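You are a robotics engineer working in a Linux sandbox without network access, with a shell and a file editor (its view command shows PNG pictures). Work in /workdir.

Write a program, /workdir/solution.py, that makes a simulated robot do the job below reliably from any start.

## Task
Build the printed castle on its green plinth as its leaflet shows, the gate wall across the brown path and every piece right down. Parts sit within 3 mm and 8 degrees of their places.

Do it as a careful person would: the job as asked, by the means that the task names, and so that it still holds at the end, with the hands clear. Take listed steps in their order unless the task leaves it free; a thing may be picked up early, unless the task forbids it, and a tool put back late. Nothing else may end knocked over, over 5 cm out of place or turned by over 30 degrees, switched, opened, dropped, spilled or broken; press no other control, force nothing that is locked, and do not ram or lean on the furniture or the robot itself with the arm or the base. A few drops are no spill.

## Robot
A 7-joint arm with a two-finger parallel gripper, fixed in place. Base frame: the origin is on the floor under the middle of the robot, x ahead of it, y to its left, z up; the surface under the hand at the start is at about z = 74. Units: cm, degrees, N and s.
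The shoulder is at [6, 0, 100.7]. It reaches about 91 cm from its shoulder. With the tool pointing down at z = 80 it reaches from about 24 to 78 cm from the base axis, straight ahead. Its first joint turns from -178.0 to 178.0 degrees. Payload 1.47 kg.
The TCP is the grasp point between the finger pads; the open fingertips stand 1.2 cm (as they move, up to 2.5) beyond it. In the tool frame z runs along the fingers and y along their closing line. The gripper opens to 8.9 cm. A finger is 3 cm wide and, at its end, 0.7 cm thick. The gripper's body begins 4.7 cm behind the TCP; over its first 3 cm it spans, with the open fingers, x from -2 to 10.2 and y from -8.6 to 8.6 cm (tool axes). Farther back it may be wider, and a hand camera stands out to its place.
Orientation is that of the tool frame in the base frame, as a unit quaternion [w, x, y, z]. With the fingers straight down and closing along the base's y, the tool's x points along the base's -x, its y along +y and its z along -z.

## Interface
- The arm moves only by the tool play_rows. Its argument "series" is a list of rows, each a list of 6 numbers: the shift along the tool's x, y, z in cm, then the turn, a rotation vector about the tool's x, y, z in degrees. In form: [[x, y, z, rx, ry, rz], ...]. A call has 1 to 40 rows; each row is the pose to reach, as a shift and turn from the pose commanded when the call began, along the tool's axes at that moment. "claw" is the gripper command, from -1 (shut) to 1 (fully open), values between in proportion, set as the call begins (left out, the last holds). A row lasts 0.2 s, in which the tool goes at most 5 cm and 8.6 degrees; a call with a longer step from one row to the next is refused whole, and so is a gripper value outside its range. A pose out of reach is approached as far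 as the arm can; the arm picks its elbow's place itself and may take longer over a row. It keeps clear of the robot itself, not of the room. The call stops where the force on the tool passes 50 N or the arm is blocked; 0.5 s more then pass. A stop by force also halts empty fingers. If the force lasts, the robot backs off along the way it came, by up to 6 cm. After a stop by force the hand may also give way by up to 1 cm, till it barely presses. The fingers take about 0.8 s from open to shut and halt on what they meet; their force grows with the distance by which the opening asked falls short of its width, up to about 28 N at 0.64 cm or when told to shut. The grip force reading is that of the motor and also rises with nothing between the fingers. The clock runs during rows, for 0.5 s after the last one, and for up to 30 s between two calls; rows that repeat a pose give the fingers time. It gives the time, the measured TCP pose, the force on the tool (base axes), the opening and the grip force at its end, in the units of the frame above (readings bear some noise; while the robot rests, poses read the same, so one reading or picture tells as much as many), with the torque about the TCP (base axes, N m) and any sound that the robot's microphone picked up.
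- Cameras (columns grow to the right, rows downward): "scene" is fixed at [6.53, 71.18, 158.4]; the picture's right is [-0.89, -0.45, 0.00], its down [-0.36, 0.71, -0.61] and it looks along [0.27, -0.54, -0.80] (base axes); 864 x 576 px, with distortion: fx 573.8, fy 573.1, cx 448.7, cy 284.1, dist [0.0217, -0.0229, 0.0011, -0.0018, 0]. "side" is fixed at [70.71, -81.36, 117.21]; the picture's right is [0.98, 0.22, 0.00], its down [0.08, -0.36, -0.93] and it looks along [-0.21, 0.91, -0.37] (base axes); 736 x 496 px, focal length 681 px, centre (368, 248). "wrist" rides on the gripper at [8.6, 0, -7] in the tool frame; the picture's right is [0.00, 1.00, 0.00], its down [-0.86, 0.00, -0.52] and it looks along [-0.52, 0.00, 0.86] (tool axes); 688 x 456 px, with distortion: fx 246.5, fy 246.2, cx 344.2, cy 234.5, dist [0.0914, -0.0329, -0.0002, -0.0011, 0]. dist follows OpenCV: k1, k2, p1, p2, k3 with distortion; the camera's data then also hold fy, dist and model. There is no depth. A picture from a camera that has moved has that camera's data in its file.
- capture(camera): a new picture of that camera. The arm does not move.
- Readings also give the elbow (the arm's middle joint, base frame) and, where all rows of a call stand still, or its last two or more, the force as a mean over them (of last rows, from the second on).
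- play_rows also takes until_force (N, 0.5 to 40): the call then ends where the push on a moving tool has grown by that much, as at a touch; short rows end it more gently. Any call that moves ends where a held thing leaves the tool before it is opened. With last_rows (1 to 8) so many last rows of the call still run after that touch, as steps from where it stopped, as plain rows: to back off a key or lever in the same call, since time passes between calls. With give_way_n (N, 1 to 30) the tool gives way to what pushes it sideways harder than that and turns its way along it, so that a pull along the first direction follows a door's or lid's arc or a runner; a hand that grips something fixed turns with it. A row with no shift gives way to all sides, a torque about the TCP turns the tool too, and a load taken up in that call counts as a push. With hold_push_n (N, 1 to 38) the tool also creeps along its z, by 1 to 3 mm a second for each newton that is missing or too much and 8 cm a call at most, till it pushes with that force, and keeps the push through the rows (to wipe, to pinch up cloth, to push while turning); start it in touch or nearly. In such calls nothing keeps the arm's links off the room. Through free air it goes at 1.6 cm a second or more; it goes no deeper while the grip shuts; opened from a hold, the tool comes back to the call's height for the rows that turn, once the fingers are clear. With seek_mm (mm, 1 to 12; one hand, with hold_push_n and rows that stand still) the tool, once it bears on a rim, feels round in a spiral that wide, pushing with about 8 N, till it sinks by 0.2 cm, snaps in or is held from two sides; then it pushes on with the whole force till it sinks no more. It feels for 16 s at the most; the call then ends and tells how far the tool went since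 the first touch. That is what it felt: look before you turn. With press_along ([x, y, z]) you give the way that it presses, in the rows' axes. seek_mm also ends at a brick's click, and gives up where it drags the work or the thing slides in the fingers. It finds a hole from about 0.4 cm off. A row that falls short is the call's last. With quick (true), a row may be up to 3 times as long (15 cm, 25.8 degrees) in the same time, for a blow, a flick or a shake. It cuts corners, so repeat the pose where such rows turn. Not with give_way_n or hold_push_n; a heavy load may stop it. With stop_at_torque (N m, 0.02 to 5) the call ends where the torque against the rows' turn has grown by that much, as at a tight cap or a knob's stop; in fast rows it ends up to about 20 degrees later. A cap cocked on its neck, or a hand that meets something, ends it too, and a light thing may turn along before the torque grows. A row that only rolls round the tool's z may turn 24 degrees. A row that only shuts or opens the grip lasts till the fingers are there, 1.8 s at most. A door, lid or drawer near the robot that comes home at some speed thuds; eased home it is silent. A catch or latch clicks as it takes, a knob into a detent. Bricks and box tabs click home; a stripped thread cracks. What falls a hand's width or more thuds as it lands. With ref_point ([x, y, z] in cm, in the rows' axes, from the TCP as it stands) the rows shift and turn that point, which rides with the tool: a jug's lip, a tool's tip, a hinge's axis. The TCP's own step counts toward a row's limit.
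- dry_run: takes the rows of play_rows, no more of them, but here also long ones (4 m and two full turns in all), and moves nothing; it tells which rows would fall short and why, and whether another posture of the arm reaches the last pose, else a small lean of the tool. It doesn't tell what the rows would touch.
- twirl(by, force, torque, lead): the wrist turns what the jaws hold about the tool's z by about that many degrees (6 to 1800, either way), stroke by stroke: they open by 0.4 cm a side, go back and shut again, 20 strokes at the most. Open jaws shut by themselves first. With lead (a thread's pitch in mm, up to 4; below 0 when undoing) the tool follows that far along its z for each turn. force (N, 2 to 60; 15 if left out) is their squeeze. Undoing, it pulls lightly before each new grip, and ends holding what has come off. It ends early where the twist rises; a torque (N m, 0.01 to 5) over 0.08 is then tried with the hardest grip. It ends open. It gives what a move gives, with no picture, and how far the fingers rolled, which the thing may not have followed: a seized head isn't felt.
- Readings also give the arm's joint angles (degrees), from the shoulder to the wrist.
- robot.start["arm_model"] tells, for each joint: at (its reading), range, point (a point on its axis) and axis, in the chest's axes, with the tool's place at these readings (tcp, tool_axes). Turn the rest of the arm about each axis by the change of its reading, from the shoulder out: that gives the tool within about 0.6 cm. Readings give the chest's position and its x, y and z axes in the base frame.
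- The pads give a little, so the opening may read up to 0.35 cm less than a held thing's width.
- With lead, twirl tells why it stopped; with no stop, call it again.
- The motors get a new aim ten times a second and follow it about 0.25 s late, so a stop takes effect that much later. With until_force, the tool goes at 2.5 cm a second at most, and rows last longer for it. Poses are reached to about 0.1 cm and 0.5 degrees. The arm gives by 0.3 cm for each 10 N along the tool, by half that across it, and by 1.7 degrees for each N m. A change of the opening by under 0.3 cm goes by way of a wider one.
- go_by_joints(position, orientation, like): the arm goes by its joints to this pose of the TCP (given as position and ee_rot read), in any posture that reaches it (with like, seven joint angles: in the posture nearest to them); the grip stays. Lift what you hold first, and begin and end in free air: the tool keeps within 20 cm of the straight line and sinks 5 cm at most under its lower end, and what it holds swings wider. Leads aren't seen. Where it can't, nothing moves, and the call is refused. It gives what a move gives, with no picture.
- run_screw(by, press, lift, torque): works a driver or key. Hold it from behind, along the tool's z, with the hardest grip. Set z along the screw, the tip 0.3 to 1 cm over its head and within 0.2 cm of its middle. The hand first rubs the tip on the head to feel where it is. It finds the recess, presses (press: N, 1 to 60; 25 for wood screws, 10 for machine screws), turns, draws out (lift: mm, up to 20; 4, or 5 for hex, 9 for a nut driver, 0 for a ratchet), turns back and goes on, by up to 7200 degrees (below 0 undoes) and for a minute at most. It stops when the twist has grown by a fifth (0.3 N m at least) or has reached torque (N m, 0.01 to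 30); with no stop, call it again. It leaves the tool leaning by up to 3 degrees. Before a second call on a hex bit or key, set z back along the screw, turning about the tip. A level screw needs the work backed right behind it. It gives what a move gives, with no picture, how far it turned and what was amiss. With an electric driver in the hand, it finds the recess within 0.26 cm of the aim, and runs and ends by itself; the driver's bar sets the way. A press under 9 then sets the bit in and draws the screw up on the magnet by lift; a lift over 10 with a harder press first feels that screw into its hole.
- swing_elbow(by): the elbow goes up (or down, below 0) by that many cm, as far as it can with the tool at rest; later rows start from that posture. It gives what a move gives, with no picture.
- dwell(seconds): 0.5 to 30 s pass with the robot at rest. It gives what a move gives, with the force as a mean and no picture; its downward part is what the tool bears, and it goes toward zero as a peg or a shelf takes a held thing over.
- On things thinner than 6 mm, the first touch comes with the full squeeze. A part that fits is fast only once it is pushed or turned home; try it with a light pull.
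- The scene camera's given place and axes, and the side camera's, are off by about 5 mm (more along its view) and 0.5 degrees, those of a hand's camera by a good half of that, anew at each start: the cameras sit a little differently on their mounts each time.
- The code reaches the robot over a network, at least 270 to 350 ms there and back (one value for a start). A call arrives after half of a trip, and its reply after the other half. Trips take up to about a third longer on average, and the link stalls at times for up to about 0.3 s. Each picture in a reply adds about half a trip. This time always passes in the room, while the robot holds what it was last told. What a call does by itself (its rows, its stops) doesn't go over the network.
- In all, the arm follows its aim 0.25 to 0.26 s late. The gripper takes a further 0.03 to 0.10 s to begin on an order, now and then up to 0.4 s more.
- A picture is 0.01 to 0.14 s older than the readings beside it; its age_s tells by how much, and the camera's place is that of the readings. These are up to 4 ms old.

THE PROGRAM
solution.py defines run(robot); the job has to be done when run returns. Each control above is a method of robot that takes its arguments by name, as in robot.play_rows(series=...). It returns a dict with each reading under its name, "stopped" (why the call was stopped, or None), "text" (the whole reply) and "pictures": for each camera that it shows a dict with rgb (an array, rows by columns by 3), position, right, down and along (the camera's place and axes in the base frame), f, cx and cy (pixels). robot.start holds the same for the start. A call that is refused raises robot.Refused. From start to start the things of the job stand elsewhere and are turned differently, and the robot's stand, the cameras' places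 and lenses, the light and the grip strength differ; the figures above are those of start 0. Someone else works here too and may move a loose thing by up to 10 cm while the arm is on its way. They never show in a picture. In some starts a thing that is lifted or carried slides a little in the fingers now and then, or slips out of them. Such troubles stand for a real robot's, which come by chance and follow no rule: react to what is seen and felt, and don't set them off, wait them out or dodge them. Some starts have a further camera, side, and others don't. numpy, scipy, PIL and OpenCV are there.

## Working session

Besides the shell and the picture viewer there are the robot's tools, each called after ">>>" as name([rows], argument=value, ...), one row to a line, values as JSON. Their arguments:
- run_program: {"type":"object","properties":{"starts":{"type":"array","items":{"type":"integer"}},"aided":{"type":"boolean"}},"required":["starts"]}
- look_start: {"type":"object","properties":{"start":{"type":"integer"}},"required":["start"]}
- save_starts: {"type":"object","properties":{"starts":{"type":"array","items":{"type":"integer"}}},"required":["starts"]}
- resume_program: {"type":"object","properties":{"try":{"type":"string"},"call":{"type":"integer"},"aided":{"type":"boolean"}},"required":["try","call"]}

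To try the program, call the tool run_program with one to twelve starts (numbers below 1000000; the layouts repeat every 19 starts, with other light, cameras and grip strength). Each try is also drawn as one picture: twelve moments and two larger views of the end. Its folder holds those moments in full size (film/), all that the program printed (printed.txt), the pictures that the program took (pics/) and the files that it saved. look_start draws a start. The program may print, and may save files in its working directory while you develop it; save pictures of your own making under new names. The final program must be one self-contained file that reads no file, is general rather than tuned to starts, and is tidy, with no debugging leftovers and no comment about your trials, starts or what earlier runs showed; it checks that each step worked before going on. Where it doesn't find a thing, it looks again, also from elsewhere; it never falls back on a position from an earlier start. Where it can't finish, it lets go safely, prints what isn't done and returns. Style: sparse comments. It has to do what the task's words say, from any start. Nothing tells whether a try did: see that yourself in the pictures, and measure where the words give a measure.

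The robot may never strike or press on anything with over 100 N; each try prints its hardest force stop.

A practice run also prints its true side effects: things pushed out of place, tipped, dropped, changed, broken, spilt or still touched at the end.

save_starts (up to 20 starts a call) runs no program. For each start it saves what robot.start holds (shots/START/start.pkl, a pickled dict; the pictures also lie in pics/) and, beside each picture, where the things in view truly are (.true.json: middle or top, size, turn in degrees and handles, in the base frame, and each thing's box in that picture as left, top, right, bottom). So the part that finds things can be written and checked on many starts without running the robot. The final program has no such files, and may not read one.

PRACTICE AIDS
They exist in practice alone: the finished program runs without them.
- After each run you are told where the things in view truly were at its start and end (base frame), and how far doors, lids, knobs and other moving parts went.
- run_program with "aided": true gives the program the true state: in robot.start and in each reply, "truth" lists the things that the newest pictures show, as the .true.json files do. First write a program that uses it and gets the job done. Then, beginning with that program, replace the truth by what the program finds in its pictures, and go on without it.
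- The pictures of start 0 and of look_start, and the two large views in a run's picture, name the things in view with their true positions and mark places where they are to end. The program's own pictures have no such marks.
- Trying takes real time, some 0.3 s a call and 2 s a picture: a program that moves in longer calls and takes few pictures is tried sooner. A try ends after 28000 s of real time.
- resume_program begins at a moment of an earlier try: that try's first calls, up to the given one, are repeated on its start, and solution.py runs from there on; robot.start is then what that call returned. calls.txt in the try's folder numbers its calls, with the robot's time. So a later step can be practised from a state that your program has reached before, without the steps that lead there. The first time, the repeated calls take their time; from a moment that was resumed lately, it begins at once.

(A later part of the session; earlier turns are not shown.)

```bash
cd /workdir; ls dev dev/src; cat dev/src/a_head.py dev/src/b_parts.py
```

```text
dev:
base0.py
cal.pkl
dims.py
e1.py
e2.py
e3.py
e4.py
found0.pkl
found1.pkl
found2.pkl
found3.pkl
found4.pkl
found5.pkl
found6.pkl
found7.pkl
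found8.pkl
found9.pkl
geo.py
lib.py
src
trace.py
view.py

dev/src:
a_head.py
b_parts.py
c_vision.py
d_search.py
e_arm.py
f_plan.py
"""Builds the printed castle on its plinth, step by step as its leaflet shows.

The hand camera finds the parts by colour and shape and measures them by fitting
their edges. Units are cm, degrees and N.
"""
import functools
import itertools
from dataclasses import dataclass

import cv2
import numpy as np
from scipy import ndimage
from scipy.spatial.transform import Rotation

TABLE_Z = 74.0
FULL_OPENING = 8.87
UP = np.array([0.0, 0.0, 1.0])


# ---------------------------------------------------------------- geometry

def rot(vector):
    """Rotation matrix of a rotation vector in degrees."""
    return cv2.Rodrigues(np.radians(np.asarray(vector, float)))[0]


def rotvec(R):
    return Rotation.from_matrix(R).as_rotvec(degrees=True)


def rot_z(angle):
    return rot([0, 0, angle])


def unit(v):
    return v / (np.linalg.norm(v, axis=-1, keepdims=True) + 1e-12)


def wrap(angle, period=360.0):
    return (angle + period / 2) % period - period / 2


def heading(v):
    return float(np.degrees(np.arctan2(v[1], v[0])))


def along(angle, length=1.0):
    return rot_z(angle)[:, 0] * length


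class Pose:
    def __init__(self, R=None, t=(0, 0, 0)):
        self.R = np.eye(3) if R is None else R
        self.t = np.array(t, float)

    def __mul__(self, other):
        return Pose(self.R @ other.R, self.R @ other.t + self.t)

    def __call__(self, points):
        return np.asarray(points, float) @ self.R.T + self.t

    def local(self, points):
        return (np.asarray(points, float) - self.t) @ self.R

    def inv(self):
        return Pose(self.R.T, -self.t @ self.R)

    def shifted(self, d):
        return Pose(self.R, self.t + d)

    def raised(self, dz):
        return self.shifted(UP * dz)

    def at_height(self, z):
        return self.raised(z - self.t[2])

    @property
    def yaw(self):
        return heading(self.R[:, 0] if abs(self.R[2, 0]) < 0.8 else np.cross(self.R[:, 1], UP))

    @property
    def tilt(self):
        return float(np.degrees(np.arccos(np.clip(self.R[2, 2], -1, 1))))


def flat(x, y, z, yaw=0.0):
    return Pose(rot_z(yaw), [x, y, z])


def tool_axes(yaw, pitch=0.0):
    """Fingers down, the camera's side towards yaw; a positive pitch raises the camera."""
    return rot_z(yaw) @ np.diag([1.0, -1.0, -1.0]) @ rot([0, pitch, 0])


def tool_angles(R):
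    yaw = heading(R[:, 1]) + 90
    return yaw, float(np.degrees(np.arctan2(R[:, 2] @ along(yaw), -R[2, 2])))


# ---------------------------------------------------------------- shapes

def circle(r, n=24):
    return arc(r, 0, 360 - 360 / n, n)


def arc(r, first, last, n):
    a = np.radians(np.linspace(first, last, n))
    return r * np.c_[np.cos(a), np.sin(a)]


def rect(a, b=None, x=0.0, y=0.0):
    b = a if b is None else b
    return np.array([[a, -b], [a, b], [-a, b], [-a, -b]]) + [x, y]


def turned(outline, angle):
    return outline @ rot_z(angle)[:2, :2].T


def fourfold(quarter):
    return np.vstack([turned(quarter, 90 * k) for k in range(4)])


def loft(*levels):
    return [np.c_[outline, np.full(len(outline), z)] for outline, z in levels]


def prism(outline, bottom, top):
    return loft((outline, bottom), (outline, top))


def peg(profile, r, z, height=0.8, at=(0, 0)):
    return loft((profile(r) + at, z), (profile(r) + at, z + height - 0.15),
                (profile(r - 0.15) + at, z + height))


class Shape:
    """A solid made of lofts, each a stack of outlines."""

    def __init__(self, lofts):
        edges, faces = [], []
        for rings in lofts:
            normals = []
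            for a, b in zip(rings, rings[1:]):
                a2, b2 = np.roll(a, -1, 0), np.roll(b, -1, 0)
                normals.append(unit(np.cross(b2 - a, b - a2)))
                faces += [np.stack([a, a2, b2], 1), np.stack([a, b2, b], 1)]
                edges.append(np.stack([a, b, np.roll(normals[-1], 1, 0), normals[-1]], 1))
            axis = np.tile(unit(rings[-1].mean(0) - rings[0].mean(0)), (len(rings[0]), 1))
            for ring, below, above in zip(rings, [-axis] + normals, normals + [axis]):
                edges.append(np.stack([ring, np.roll(ring, -1, 0), below, above], 1))
            for ring in (rings[0], rings[-1]):
                middle = np.tile(ring.mean(0), (len(ring), 1))
                faces.append(np.stack([ring, np.roll(ring, -1, 0), middle], 1))
        self.edges, self.faces = np.vstack(edges), np.vstack(faces)
        self.sharp = (self.edges[:, 2] * self.edges[:, 3]).sum(1) < 0.85
        self.corners = np.vstack([ring for rings in lofts for ring in rings])
        self.splits = np.cumsum([sum(map(len, rings)) for rings in lofts])[:-1]
        self.middle = (self.corners.min(0) + self.corners.max(0)) / 2
        self.radius = np.linalg.norm(self.corners - self.middle, axis=1).max()
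        self.height = self.corners[:, 2].max()

    def skin(self):
        """Points all over the surface."""
        spacing = max(0.5, self.radius / 20)
        points = []
        for face in self.faces:
            n = int(np.linalg.norm(face - np.roll(face, 1, 0), axis=1).max() / spacing) + 1
            shares = [(i, j, n - i - j) for i in range(n + 1) for j in range(n + 1 - i)]
            points.append(np.array(shares) @ face / n)
        points = np.vstack([self.corners] + points)
        return points[np.unique(np.round(points / spacing), axis=0, return_index=True)[1]]

    def hides(self, eye, points):
        rays = points - eye
        length = np.linalg.norm(rays, axis=1)
        near = np.linalg.norm(np.cross(self.middle - eye, rays), axis=1) < self.radius * length
        if near.any():
            a, b, c = np.moveaxis(self.faces - eye, 1, 0)
            sides = np.cross(a, b), np.cross(b, c), np.cross(c, a)
            volume = (sides[0] * c).sum(1)
            u, v, w = (rays[near] @ (side.T * np.sign(volume)) for side in sides)
            before = (u + v + w) * (1 - 0.06 / length[near, None]) > np.abs(volume)
            near[near] = ((u >= 0) & (v >= 0) & (w >= 0) & before).any(1)
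        return near


@dataclass(eq=False)
class Kind:
    name: str
    colours: tuple
    period: float           # the turn after which it looks the same
    shape: Shape
    width: float = 0.0      # between the fingers
    tips: float = 0.0       # height of the fingertips over its foot
    grip_period: float = 0  # the turn between two ways to grip it; 0 if it is round
    depth: float = 0.8      # how far it goes onto its seat

    def rests(self):
        """The ways in which it can lie on the bench, upright first."""
        return [Pose()]


CORNERS = [(7.5, 7.5), (-7.5, 7.5), (-7.5, -7.5), (7.5, -7.5)]
TOWER_OUTLINE = fourfold(np.vstack([[[1.55, -0.34], [1.55, 0.34]], arc(2.2, 8.9, 81.1, 6)]))
WALL_SHAPE = Shape(
    [prism(rect(5.24, 0.7), 0, 4.4)]
    + [prism(rect(0.31, 0.28, x), 0, 4.4) for x in (-5.55, 5.55)]
    + [prism(rect(0.5, 0.7, x), 4.4, 5.2) for x in (-4, -2, 0, 2, 4)])

PLINTH = Kind("plinth", ("green",), 90, Shape(
    [prism(fourfold(arc(2, 0, 90, 7) + 8.6), 0, 1.6), peg(rect, 1.2, 1.6, 1.0)]
    + [peg(rect, 0.9, 1.6, 1.0, at) for at in CORNERS]))
TOWER = Kind("tower", ("grey", "white"), 90, Shape(
    [prism(TOWER_OUTLINE, 0, 7), peg(circle, 1.0, 7)]), 4.4, 3.2, 0, 1.0)
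WALL = Kind("wall", ("grey", "white", "brown"), 180, WALL_SHAPE, 1.4, 2.0, 180, 7.0)
KEEP = Kind("keep", ("grey", "white"), 90, Shape(
    [prism(rect(2.6), 0, 6.6), peg(rect, 1.0, 6.6)]), 5.2, 3.5, 90, 1.0)
BATTLEMENT = Kind("battlement", ("white", "cream"), 45, Shape(
    [loft((circle(2.2), 0), (circle(2.7), 0.65), (circle(2.7), 1.5)), peg(circle, 0.8, 1.5)]
    + [prism(turned(rect(0.19, 0.49, 2.46), 45 * k), 1.5, 2.2) for k in range(8)]), 5.4, 0.35)
TURRET = Kind("turret", ("blue",), 90, Shape(
    [loft((circle(1.8), 0), (circle(1.8), 2.4), (circle(0.12), 6))]), 3.6, 1.05)
STOREY = Kind("storey", ("cream", "white", "timber"), 90, Shape(
    [prism(rect(2.3), 0, 3.7), peg(rect, 0.8, 3.7)]), 4.6, 0.8, 90)
ROOF = Kind("roof", ("red",), 90, Shape(
    [loft((rect(2.6), 0), (rect(2.6), 1.1), (rect(0.8), 4)), peg(circle, 0.35, 4, 0.85)]),
    5.2, 0.2, 90, 0.85)
FLAG = Kind("flag", ("yellow",), 360, Shape(
    [prism(circle(0.75), 0, 1.6), prism(circle(0.2, 12), 1.6, 4.9),
     [np.array([[0.2, y, 3.35], [0.2, y, 4.65], [2.2, y, 4.0]]) for y in (-0.07, 0.07)]]),
    1.5, 0.3, 180, 0.85)
SHEET = fourfold(np.c_[np.ones(6), np.arange(-1, 1, 1 / 3)]) * [21, 15] + [0, 15]
LEAFLET = Kind("leaflet", ("white", "grey", "cream"), 360, Shape(
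    [[Pose(rot([60, 0, 0]), [0, 0, 0.6])(ring) for ring in prism(SHEET, -0.1, 0)]]))
LEAFLET_FOOT = Kind("leaflet", LEAFLET.colours, 180, Shape([prism(rect(21, 2.5), 0, 1)]))


@dataclass(eq=False)
class Part:
    kind: Kind
    pose: Pose
    door: float = 0.0  # evidence that a wall is the gate wall

    @property
    def middle(self):
        return self.pose(self.kind.shape.middle)

    @property
    def skin(self):
        return self.pose(self.kind.shape.skin)

    def hides(self, eye, points):
        return self.kind.shape.hides(self.pose.local(eye), self.pose.local(points))


def finger_reach(opening):
    """How far the fingertips stand beyond the TCP."""
    return np.sqrt(5.5 ** 2 - (opening / 2 - 0.89) ** 2) - 3.0


def hand_boxes(opening, inner=None):
    """The hand as boxes (low and high corner, tool frame); inner extends the fingers inwards."""
    y, z = opening / 2, finger_reach(opening)
    y0, z0 = (y, z) if inner is None else (inner / 2, finger_reach(inner))
    finger = np.array([[[-1.5, y0, z - 1.25], [1.5, y + 0.7, z0]],
                       [[-1.5, y0, z - 4.0], [1.5, y + 1.35, z0 - 1.25]],
                       [[-1.6, y + 0.2, z - 5.4], [1.6, y + 2.0, z - 3.9]],
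                       [[-1.6, y, z - 7.0], [1.6, y + 3.3, z - 4.9]],
                       [[-1.9, y, z - 10.0], [1.9, min(y + 5, 8.6), z - 6.3]]])
    body = [[[-2.2, -5.2, -8], [2.2, 5.2, -4.7]], [[-3.8, -5.2, -16], [3.8, 5.2, -7]],
            [[-6.2, -3, -12], [-3, 3, -8]], [[7.2, -1.6, -10], [10.8, 1.6, -6.3]],
            [[3, -1.6, -14], [9.5, 1.6, -9]], [[-5, -5, -30], [5, 5, -16]]]
    return np.concatenate([finger, np.sort(finger * [1, -1, 1], axis=1), body])


def fingers(opening, tool):
    """What the hand camera sees of the hand, a little enlarged."""
    lofts = []
    for low, high in hand_boxes(opening)[:11] + [[-0.1] * 3, [0.1] * 3]:
        lofts.append(prism(rect(*(high - low)[:2] / 2, *(high + low)[:2] / 2), low[2], high[2]))
    return Part(Kind("hand", (), 360, Shape(lofts)), tool)
```

```bash
cd /workdir; cat dev/src/c_vision.py
```

```text
# ---------------------------------------------------------------- pictures

HAND_CAMERA = Pose(np.array([[0, 1, 0], [-0.856, 0, -0.517], [-0.517, 0, 0.856]]).T, [8.6, 0, -7])
BODY_ROWS = 44  # the gripper's body fills the picture's last rows

TINT_AXES = np.float32([[-0.45, 0.89, 0], [-0.44, -1.34, 1], [0.89, 0.45, 0]])
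# Name, share, mean tint and its spread.
COLOURS = [
    ("wood", 5, (0, 0, 0.02), (0.025, 0.015, 0.08)),
    ("wood", 2, (-0.04, 0.01, -0.25), (0.04, 0.02, 0.2)),
    ("wood", 1, (0, 0.02, -1.3), (0.08, 0.05, 0.35)),
    ("grey", 0.2, (0.13, 0, -0.88), (0.1, 0.035, 0.3)),
    ("grey", 0.4, (0.14, -0.01, -0.46), (0.056, 0.027, 0.18)),
    ("grey", 0.8, (0.3, 0.02, -0.2), (0.055, 0.025, 0.18)),
    ("white", 0.7, (0.24, 0, 0.2), (0.04, 0.02, 0.12)),
    ("white", 0.15, (0.1, -0.01, -0.15), (0.06, 0.022, 0.18)),
    ("cream", 0.2, (0.15, -0.03, 0.22), (0.04, 0.02, 0.14)),
    ("blue", 0.3, (0.63, -0.06, -0.84), (0.14, 0.06, 0.24)),
    ("red", 0.2, (-0.2, 0.5, -0.95), (0.13, 0.09, 0.22)),
    ("yellow", 0.1, (-0.75, -0.32, -0.13), (0.24, 0.1, 0.22)),
    ("green", 1, (0.09, -0.37, -0.12), (0.04, 0.045, 0.14)),
    ("brown", 0.1, (-0.22, 0.16, -0.8), (0.1, 0.05, 0.25)),
]


class View:
    """A picture of the hand camera, with the camera's pose."""

    def __init__(self, picture, opening, mount):
        u, _, vt = np.linalg.svd(np.c_[picture["right"], picture["down"], picture["along"]])
        self.reading = Pose(u @ vt, picture["position"])
        self.camera = self.reading * mount
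        self.tool = self.reading * HAND_CAMERA.inv()
        self.hand = fingers(opening, self.tool)
        self.focal = np.array([picture["f"], picture.get("fy", picture["f"])])
        self.centre = np.array([picture["cx"], picture["cy"]])
        self.dist = np.array(picture.get("dist", [0] * 5), float)
        self.rgb = picture["rgb"].astype(np.float32)
        self.size = np.array(self.rgb.shape[1::-1])
        self.tones = self.rgb @ np.float32([[1 / 3, 1.5, 0.5], [1 / 3, -1.5, 0.5], [1 / 3, 0, -1]])

    def tint(self):
        """Coolness, redness and log brightness of each pixel, less those of the bench near it."""
        tone = np.log(cv2.GaussianBlur(self.rgb, (0, 0), 0.7) + 4) @ TINT_AXES
        small = tone[::8, ::8]
        warm = small[(abs(small[..., 0] + 0.4) < 0.25) & (abs(small[..., 1]) < 0.15)]
        warm = warm if len(warm) > 50 else small.reshape(-1, 3)
        bench = np.median(warm[warm[:, 2] > np.percentile(warm[:, 2], 90) - 0.45], axis=0)
        local = bench
        for _ in range(3):
            wood = np.float32((abs(small - local) < (0.08, 0.05, 0.3)).all(2))[..., None]
            sums = cv2.GaussianBlur(np.dstack([wood * small, wood]), (0, 0), 7)
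            local = (sums[..., :3] + 0.02 * bench) / (sums[..., 3:] + 0.02)
        return tone - cv2.resize(local, tone.shape[1::-1])

    def colours(self):
        """For each colour, how likely each pixel has it."""
        tint = np.moveaxis(self.tint, 2, 0).copy()
        maps = {}
        for name, share, mean, spread in COLOURS:
            gap = sum(((t - m) / s) ** 2 for t, m, s in zip(tint, mean, spread))
            maps[name] = maps.get(name, 0) + share / float(np.prod(spread)) * (1 + gap / 9) ** -6
        total = sum(maps.values()) + 0.05
        panel = cv2.morphologyEx(tint[2], cv2.MORPH_CLOSE, np.ones((7, 7)))
        beams = np.float32((panel - tint[2] > 0.25) & (panel > -0.6))
        maps["timber"] = maps["wood"] * cv2.morphologyEx(beams, cv2.MORPH_CLOSE, np.ones((15, 15)))
        maps["wood"] = maps["wood"] - maps["timber"]
        return {name: np.uint8(255 * m / total) for name, m in maps.items()}

    def grain(self):
        """The edges' directions (as doubled angles) times their saturated strength."""
        smooth = cv2.GaussianBlur(self.tones, (0, 0), 0.8)
        x, y = (cv2.Sobel(smooth, -1, *d) / 8 / (smooth[..., :1] + 20) for d in ((1, 0), (0, 1)))
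        xx, yy, xy = (x * x).sum(2), (y * y).sum(2), (x * y).sum(2)
        return np.dstack([xx - yy, 2 * xy]) / (xx + yy + 0.04 ** 2)[..., None]

    def share(self, names):
        return sum(self.colours[name] / np.float32(255) for name in names)

    def project(self, points):
        q = self.camera.local(points)
        x, y = q[:, :2].T / np.maximum(q[:, 2], np.hypot(q[:, 0], q[:, 1]) / 10 + 1e-6)
        k1, k2, p1, p2, k3 = self.dist
        r2 = np.minimum(x * x + y * y, 3.5)
        gain = 1 + r2 * (k1 + r2 * (k2 + r2 * k3))
        return np.stack([x * gain + 2 * p1 * x * y + p2 * (r2 + 2 * x * x),
                         y * gain + 2 * p2 * x * y + p1 * (r2 + 2 * y * y)], 1) * self.focal + self.centre

    def inside(self, pixels, margin=4):
        return ((pixels > margin) & (pixels < self.size - (margin + 1, BODY_ROWS))).all(1)

    def sees(self, point):
        point = np.reshape(point, (1, 3))
        return self.inside(self.project(point))[0] and not self.hand.hides(self.camera.t, point)[0]

    def outline(self, part):
        """The window of the picture that holds a part, and the part's mask in it."""
        shape = part.kind.shape
        pixels = self.project(part.pose(shape.corners))
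        low = np.clip(pixels.min(0), 0, self.size - 1).astype(int)
        high = np.clip(pixels.max(0) + 2, low + 1, self.size).astype(int)
        mask = np.zeros((high - low)[::-1], np.uint8)
        for piece in np.split(((pixels - low) * 8).astype(np.int32), shape.splits):
            cv2.fillConvexPoly(mask, cv2.convexHull(piece), 1, shift=3)
        return np.s_[low[1]:high[1], low[0]:high[0]], mask > 0

    def cover(self, parts, margin=0):
        covered = np.zeros(self.size[::-1], np.uint8)
        for part in parts:
            if self.camera.local(part.middle)[2] > 0:
                window, mask = self.outline(part)
                covered[window] |= mask
        return cv2.dilate(covered, np.ones((2 * margin + 1,) * 2, np.uint8)) > 0


def edge_points(part, view, others):
    """Points on the edges of a part that the view shows, and the edges' directions."""
    shape, eye = part.kind.shape, view.camera.t
    towards = part.pose.local(eye) - shape.edges[:, 0]
    first, second = ((towards * shape.edges[:, k]).sum(1) > 0 for k in (2, 3))
    edges = shape.edges[(first != second) | (first & second & shape.sharp)]
    a, b = part.pose(edges[:, 0]), part.pose(edges[:, 1])
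    length = np.linalg.norm(view.project(a) - view.project(b), axis=1)
    counts = np.clip(np.round(length / 3), length > 0.8, 50).astype(int)
    index = np.repeat(np.arange(len(a)), counts)
    share = (np.arange(len(index)) - (np.cumsum(counts) - counts)[index] + 0.5) / counts[index]
    points = a[index] + (b - a)[index] * share[:, None]
    seen = view.inside(view.project(points)) & (view.camera.local(points)[:, 2] > 3)
    for other in [view.hand, part] + [p for p in others if p is not part]:
        if seen.any():
            seen[seen] = ~other.hides(eye, points[seen])
    return points[seen], unit(b - a)[index[seen]]


def edge_pixels(view, points, directions):
    """The points' pixels, how these move per cm, and the edges' directions in the picture."""
    pixels = view.project(points)
    slopes = np.stack([view.project(points + 1e-3 * a) - pixels for a in np.eye(3)], 2) / 1e-3
    return pixels, slopes, unit(np.einsum("nij,nj->ni", slopes, directions))


def edge_offsets(view, points, directions, reach):
    """For each point: pixels to the picture's edge, its weight, and pixels per cm of motion."""
    pixels, slopes, tangent = edge_pixels(view, points, directions)
    normal = tangent[:, ::-1] * [1, -1]
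    steps = np.arange(-reach - 1.5, reach + 1.6, 0.5)
    profile = 0
    for side in (-1, 0, 1):
        at = np.float32((pixels + side * tangent)[:, None] + steps[:, None] * normal[:, None])
        profile += cv2.remap(view.tones, at, None, cv2.INTER_CUBIC, borderMode=cv2.BORDER_REPLICATE) / 3
    contrast = np.linalg.norm(profile[:, 2:] - profile[:, :-2], axis=2)
    contrast /= profile[:, :, 0].mean(1, keepdims=True) + 20
    before, here, after = contrast[:, :-2], contrast[:, 1:-1], contrast[:, 2:]
    steps = steps[2:-2]
    score = ((here >= after) & (here > before)) * np.minimum(here, 0.12)
    score = score * np.exp(-0.5 * (steps / (0.6 * reach)) ** 2)
    best = np.arange(len(points)), score.argmax(1)
    a, b, c = before[best], here[best], after[best]
    offset = steps[best[1]] + np.clip(0.25 * (a - c) / np.minimum(a - 2 * b + c, -1e-6), -0.5, 0.5)
    weight = np.clip((b - 0.015) / 0.04, 0, 1) * (score[best] > 0)
    weight *= np.clip(1 - (offset / reach) ** 2, 0, 1) ** 2
    return offset, weight, np.einsum("ni,nij->nj", normal, slopes)


def twist_rows(frame, points, slopes):
    """Pixels per cm and per degree of a motion along and about the frame's axes."""
    return np.c_[slopes @ frame.R, np.radians(np.cross(points - frame.t, slopes)) @ frame.R]


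def twist(x):
    return Pose(rot(x[3:]), x[:3])


ON_BENCH = (1, 1, 0, 0, 0, 15)
FINE = (2.5, 1.5, 1.5)
COARSE = (5, 4) + FINE
WIDE = (18, 14, 11, 9, 7, 6) + COARSE


def fit(parts, views, others=(), freedom=ON_BENCH, frame=None, reaches=COARSE, emphasis=None):
    """Moves parts as one body onto their edges in the views.

    freedom is how far they may be off, along and about the axes of frame. Returns the motion,
    the share of the edges that was found, and the number of edge points in view.
    """
    frame = frame or Pose(None, parts[0].pose.t)
    spread = np.maximum(freedom, 1e-4)
    x, starts, others = np.zeros(6), [p.pose for p in parts], [*parts, *others]
    motion, found, count = Pose(), 0.0, 0
    for turn, reach in enumerate(reaches):
        if turn % 2 == 0:
            edges = [(p, v, *edge_points(p, v, others)) for p in parts for v in views]
            sampled = motion
        H, g, found, count = np.diag(spread ** -2.0), -x / spread ** 2, 0.0, 0
        since = motion * sampled.inv()
        for part, view, points, directions in edges:
            if len(points):
                points = since(points)
                offset, weight, slopes = edge_offsets(view, points, directions @ since.R.T, reach)
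                J = twist_rows(Pose(frame.R, motion(frame.t)), points, slopes)
                found, count = found + weight.sum(), count + len(weight)
                weight = weight * (emphasis or {}).get(part, 1.0) / 4
                H, g = H + J.T @ (J * weight[:, None]), g + J.T @ (weight * offset)
        x += np.linalg.solve(H, g)
        motion = frame * twist(x) * frame.inv()
        for part, start in zip(parts, starts):
            part.pose = motion * start
    return motion, found / max(count, 1), count


def scan(part, views, others, span, turn):
    """Moves a part by up to span and turn to where most of its edges meet the pictures' own."""
    if not views:
        return
    shape, start = part.kind.shape, part.pose
    step = 0.006 * np.mean([np.linalg.norm(view.camera.t - part.middle) for view in views])
    line = np.linspace(-span, span, min(2 * int(span / step) + 1, 25))
    grid = np.array(list(itertools.product(line, line)))
    count = min(int(np.radians(turn) * min(shape.radius, 3 if turn > 20 else 20) / step), 8)
    results = []
    for angle in np.linspace(-turn, turn, 2 * count + 1) if count else [0]:
        part.pose = Pose(rot_z(angle) @ start.R, start.t)
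        total, points_seen = np.zeros(len(grid)), 20
        for view in views:
            points, directions = edge_points(part, view, others)
            if len(points):
                pixels, slopes, tangent = edge_pixels(view, points, directions)
                at = np.float32(pixels[:, None] + grid @ slopes[:, :, :2].transpose(0, 2, 1))
                x, y = tangent.T
                grain = cv2.remap(view.grain, at, None, cv2.INTER_LINEAR)
                total += (y * y - x * x) @ grain[..., 0] - (2 * x * y) @ grain[..., 1]
                points_seen += len(points)
        results.append((total.max() / points_seen, part.pose.shifted([*grid[total.argmax()], 0])))
    part.pose = max(results, key=lambda result: result[0])[1]


def calibrate(plinth, views, others):
    """Finds how the camera sits on its mount, and the plinth's pose, from views all round."""
    spread = np.array([0.6] * 6 + [2, 2, 1e-4, 1e-4, 1e-4, 10])
    x, start = np.zeros(12), plinth.pose
    for reach in WIDE + FINE:
        H, g, found = np.diag(spread ** -2.0), -x / spread ** 2, []
        for view in views:
            points, directions = edge_points(plinth, view, others)
            if len(points):
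                offset, weight, slopes = edge_offsets(view, points, directions, reach)
                J = np.c_[-twist_rows(view.camera, points, slopes),
                          twist_rows(plinth.pose, points, slopes)]
                H, g = H + J.T @ (J * weight[:, None]), g + J.T @ (weight * offset)
                found.extend(weight)
        x += np.linalg.solve(H, g)
        plinth.pose = start * twist(x[6:])
        for view in views:
            view.camera = view.reading * twist(x[:6])
    return twist(x[:6]), np.mean(found or [0])
```

```bash
cd /workdir; cat dev/src/d_search.py
```

```text
# ---------------------------------------------------------------- finding parts

@functools.cache
def template(kind, rest, step):
    """Points within a resting part, and points just round it."""
    pose = kind.rests[rest]
    corners = pose(kind.shape.corners)
    span = np.abs(corners[:, :2]).max() + 3 * step
    line = np.arange(-span, span, step / 2)
    grid = np.stack(np.meshgrid(line, line, np.arange(0.4, corners[:, 2].max(), 1.6 * step)), -1)
    within = np.stack([Part(kind, pose).hides(UP * 500, grid[:, :, k].reshape(-1, 3))
                       for k in range(grid.shape[2])], -1).reshape(grid.shape[:3])
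    near, far = (ndimage.binary_dilation(within, np.ones((3, 3, 1)), n) for n in (1, 4))
    pick = np.random.default_rng(0).permutation
    return pick(grid[within])[:150], pick(grid[far & ~near])[:150]


def evidence(view, kind):
    return view.share(kind.colours) - 1.5 * view.share(["wood"])


def hull(kind, views, masks, low, shape, step):
    """For each cell of a block of space, how much it looks like the kind in all views."""
    cells = low + np.indices(shape).reshape(3, -1).T * [step, step, 1.6 * step]
    total, seen = np.zeros(len(cells)), np.zeros(len(cells))
    for view, mask in zip(views, masks):
        pixels = view.project(cells)
        index = np.nonzero(view.inside(pixels, 1))[0]
        u, v = np.round(pixels[index]).astype(int).T
        free = ~mask[v, u]
        total[index[free]] += evidence(view, kind)[v[free], u[free]]
        seen[index[free]] += 1
    return np.clip(total / np.maximum(seen, min(2, len(views))), -0.5, 1).reshape(shape)


def candidates(kind, views, masks, area, rests, level):
    """Rough poses at which the pictures' colours match the kind's shape, best first."""
    step = 0.5 if kind.shape.radius < 10 else 1.0
    low = np.array([*area[0], level + 0.4])
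    shape = np.ceil((area[1] - area[0]) / step).astype(int)
    floor = hull(kind, views, masks, low + UP * 0.8, (*shape, 1), step)[..., 0]
    blobs, _ = ndimage.label(ndimage.binary_dilation(floor > 0.05, iterations=2))
    found = []
    for label, window in enumerate(ndimage.find_objects(blobs), 1):
        cells = np.argwhere(blobs == label)
        if floor[tuple(cells.T)].clip(0).sum() * step ** 2 < kind.shape.radius ** 2 / 30:
            continue
        pad = int(2 * kind.shape.radius / step) + 5
        corner = cells.min(0) - pad
        size = (*(np.ptp(cells, axis=0) + 2 * pad), int(kind.shape.height / (1.6 * step)) + 2)
        space = hull(kind, views, masks, low + [*corner * step, 0], size, step)
        cells = np.c_[cells - corner, np.zeros(len(cells), int)]
        for rest in rests:
            inner, outer = template(kind, rest, step)
            turn = min(30, 60 * step / np.hypot(*inner[:, :2].T).max())
            yaws = np.arange(0, 360 if rest else kind.period, turn)
            scores = []
            for yaw in yaws:
                means = []
                for points in (inner, outer):
                    shifts = np.round((points @ rot_z(yaw).T - UP * 0.4) / [step, step, 1.6 * step])
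                    strides = np.array([size[1] * size[2], size[2], 1])
                    index = (cells @ strides)[:, None] + (shifts.astype(int) @ strides)
                    means.append(space.take(index, mode="clip").mean(1))
                scores.append(means[0] - 0.7 * np.maximum(means[1], -0.3))
            best, scores = np.argmax(scores, 0), np.max(scores, 0)
            while scores.max() > 0.25:
                i = scores.argmax()
                x, y = low[:2] + (cells[i, :2] + corner) * step
                found.append((scores[i], flat(x, y, level, yaws[best[i]]) * kind.rests[rest]))
                scores[np.linalg.norm(cells - cells[i], axis=1) < 6] = 0
    return sorted(found, key=lambda item: -item[0])


def fill(part, views, masks):
    """How well the colours within a part's outline suit it."""
    total = count = 0
    for view, mask in zip(views, masks):
        window, outline = view.outline(part)
        outline &= ~mask[window]
        total += (view.share(part.kind.colours)[window][outline]).sum()
        count += outline.sum()
    return total / max(count, 1)


def overlap(a, b):
    """Whether two parts claim the same room."""
    if np.linalg.norm(a.middle - b.middle) > a.kind.shape.radius + b.kind.shape.radius:
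        return False
    for p, q in ((a, b), (b, a)):
        core = p.middle + 0.7 * (p.skin[::5] - p.middle)
        if (q.hides(q.middle + UP * 500, core) & q.hides(q.middle - UP * 500, core)).mean() > 0.1:
            return True
    return False


def nearest_views(part, views, count):
    showing = [view for view in views if view.sees(part.middle)]
    return sorted(showing, key=lambda view: np.linalg.norm(view.camera.t - part.middle))[:count]


def locate(part, views, others, span=1.0):
    """Measures a loose part near its pose; returns the share of its edges that was found."""
    any_turn = part.kind in (TOWER, BATTLEMENT) and span > 0.5
    scan(part, views[:3], others, span, part.kind.period / 2 if any_turn else 12 * span)
    _, edges, points = fit([part], views, others, reaches=FINE)
    return edges if points > 25 else 0.0


def find(wanted, views, area, known, fallen=False, level=TABLE_Z):
    """Looks in an area for so many parts of each kind, apart from the known ones."""
    found = []
    for least in (0.62, 0.53):
        masks = [view.cover([view.hand, *known, *found], 2) for view in views]
        guesses = []
        for kind, count in wanted.items():
            if sum(part.kind is kind for part in found) < count:
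                rests = range(len(kind.rests)) if fallen else [0]
                guesses += [(score, Part(kind, pose)) for score, pose in
                            candidates(kind, views, masks, area, rests, level)[:30]]
        for score, part in sorted(guesses, key=lambda item: -item[0]):
            others = [*known, *found]
            if (sum(p.kind is part.kind for p in found) < wanted[part.kind]
                    and not any(overlap(part, other) for other in others)):
                edges = locate(part, nearest_views(part, views, 5), others)
                trace("candidate", part.kind.name, part.pose, score, edges, 0, fill(part, views, masks))
                if edges > least and fill(part, views, masks) > 0.35:
                    found.append(part)
    return found


def find_plinth(views, area):
    masks = [view.cover([view.hand], 2) for view in views]
    for score, pose in candidates(PLINTH, views, masks, area, [0], TABLE_Z)[:1]:
        if score > 0.6:
            plinth = Part(PLINTH, pose)
            fit([plinth], views, reaches=WIDE)
            return plinth
    return None


def find_leaflet(views, area, known):
    """The leaning leaflet, found by its lower edge and its white face; None if there is none."""
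    masks = [view.cover([view.hand, *known], 2) for view in views]
    paper = [(2 * view.share(LEAFLET.colours) - 1 - view.share(["wood"])) * ~mask
             for view, mask in zip(views, masks)]

    def whiteness(pose):
        outlines = [view.outline(Part(LEAFLET, pose)) for view in views]
        return sum((image[window][::3, ::3] * inside[::3, ::3]).sum()
                   for image, (window, inside) in zip(paper, outlines))

    guesses = [pose * flat(0, 0, 0, side) * flat(0, -2.5, 0) for side in (0, 180)
               for _, pose in candidates(LEAFLET_FOOT, views, masks, area, [0], TABLE_Z)[:40]]
    steps = np.array(list(itertools.product((0, -1, 1), repeat=3))) * [1, 1, 2]
    for pose in sorted(guesses, key=whiteness, reverse=True)[:3]:
        for size in (4, 4, 4, 2, 2, 1, 0.5):
            pose = max((pose * flat(x, y, 0, turn) for x, y, turn in size * steps), key=whiteness)
        leaflet = Part(LEAFLET, pose)
        near = sorted(views, key=lambda view: np.linalg.norm(view.camera.t - leaflet.middle))[:8]
        edges = fit([leaflet], near, known, (3, 3, 0, 0, 0, 15), reaches=WIDE)[1]
        trace("candidate", "leaflet", leaflet.pose, whiteness(pose) / 1e5, edges, 0, fill(leaflet, views, masks))
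        if edges > 0.35 and fill(leaflet, views, masks) > 0.6:
            return leaflet
    return None


def tints_at(points, normal, part, views, others):
    """Mean tint of a patch on a part, for each view that shows the patch."""
    result = []
    for view in views:
        pixels = view.project(points)
        seen = view.inside(pixels) & (unit(view.camera.t - points) @ normal > 0.2)
        for other in [view.hand, *others]:
            if other is not part:
                seen &= ~other.hides(view.camera.t, points)
        if seen.mean() > 0.6:
            u, v = np.round(pixels[seen]).astype(int).T
            result.append(view.tint[v, u].mean(0))
    return np.reshape(result, (-1, 3))


def path_side(plinth, views, others):
    """The quarter turn after which the path runs along the plinth's -y, or None."""
    patch = np.array([[x, -y, 1.6] for x in (-0.7, 0, 0.7) for y in range(4, 10)])
    redness = []
    for angle in (0, 90, 180, 270):
        tints = tints_at(plinth.pose(patch @ rot_z(angle).T), UP, plinth, views, others)
        redness.append(np.median(tints[:, 1]) if len(tints) else -1)
    return 90 * int(np.argmax(redness)) if max(redness) > -0.18 else None


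def door_warmth(wall, views, others):
    """How much warmer than grey the middle of a wall's face looks, or None if it isn't shown."""
    tints = []
    for side in (-1, 1):
        patch = np.array([[x, 0.7 * side, z] for x in (-0.6, 0, 0.6) for z in (0.8, 1.4, 2.0)])
        tints.extend(tints_at(wall.pose(patch), side * wall.pose.R[:, 1], wall, views, others))
    return float(np.median([red - cool for cool, red, _ in tints])) if tints else None


def face_windows(turret, views):
    """Turns a turret's pose so that its dark windows lie on its axes."""
    angles = np.arange(0, 360, 2)
    normals = arc(1, 0, 358, 180) @ turret.pose.R[:, :2].T
    darkness = np.zeros(45)
    for view in views:
        rings = [turret.pose(UP * z) + 1.8 * normals for z in (1.35, 1.55, 1.75)]
        blue = np.log(np.mean([cv2.remap(view.rgb[..., 2], np.float32(view.project(ring))[None], None,
                                         cv2.INTER_LINEAR)[0] for ring in rings], 0) + 4)
        blue = ndimage.uniform_filter1d(blue, 5, mode="wrap")
        dip = np.minimum(np.roll(blue, 7), np.roll(blue, -7)) - blue
        facing = (unit(view.camera.t - rings[1]) * normals).sum(1)
        seen = view.inside(view.project(rings[1])) & ~view.hand.hides(view.camera.t, rings[1])
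        weight = seen * facing.clip(0) / np.linalg.norm(view.camera.t - turret.middle) ** 2
        darkness += (dip.clip(0) * weight).reshape(4, 45).sum(0)
    turret.pose = turret.pose * Pose(rot_z(wrap(angles[darkness.argmax()], 90)))


def ground(views, area, known):
    """Points of bare bench, and points on the low things of other jobs."""
    cells = np.array(list(itertools.product(*(np.arange(a, b, 0.7) for a, b in area.T), [TABLE_Z + 0.3])))
    votes = np.zeros((3, len(cells)))
    for view in views:
        pixels = view.project(cells)
        index = np.nonzero(view.inside(pixels))[0]
        u, v = np.round(pixels[index]).astype(int).T
        free = ~view.cover([view.hand, *known], 4)[v, u]
        wood, bright = view.share(["wood", "timber"])[v, u], view.tint[v, u, 2] > -0.6
        votes[:, index] += free * np.array([np.ones(len(u)), wood * bright, (1 - wood) * bright])
    seen, bare, strewn = votes
    return cells[bare > 0.7 * np.maximum(seen, 1)], cells[strewn > 0.8 * np.maximum(seen, 2)] + UP * 1.5
```

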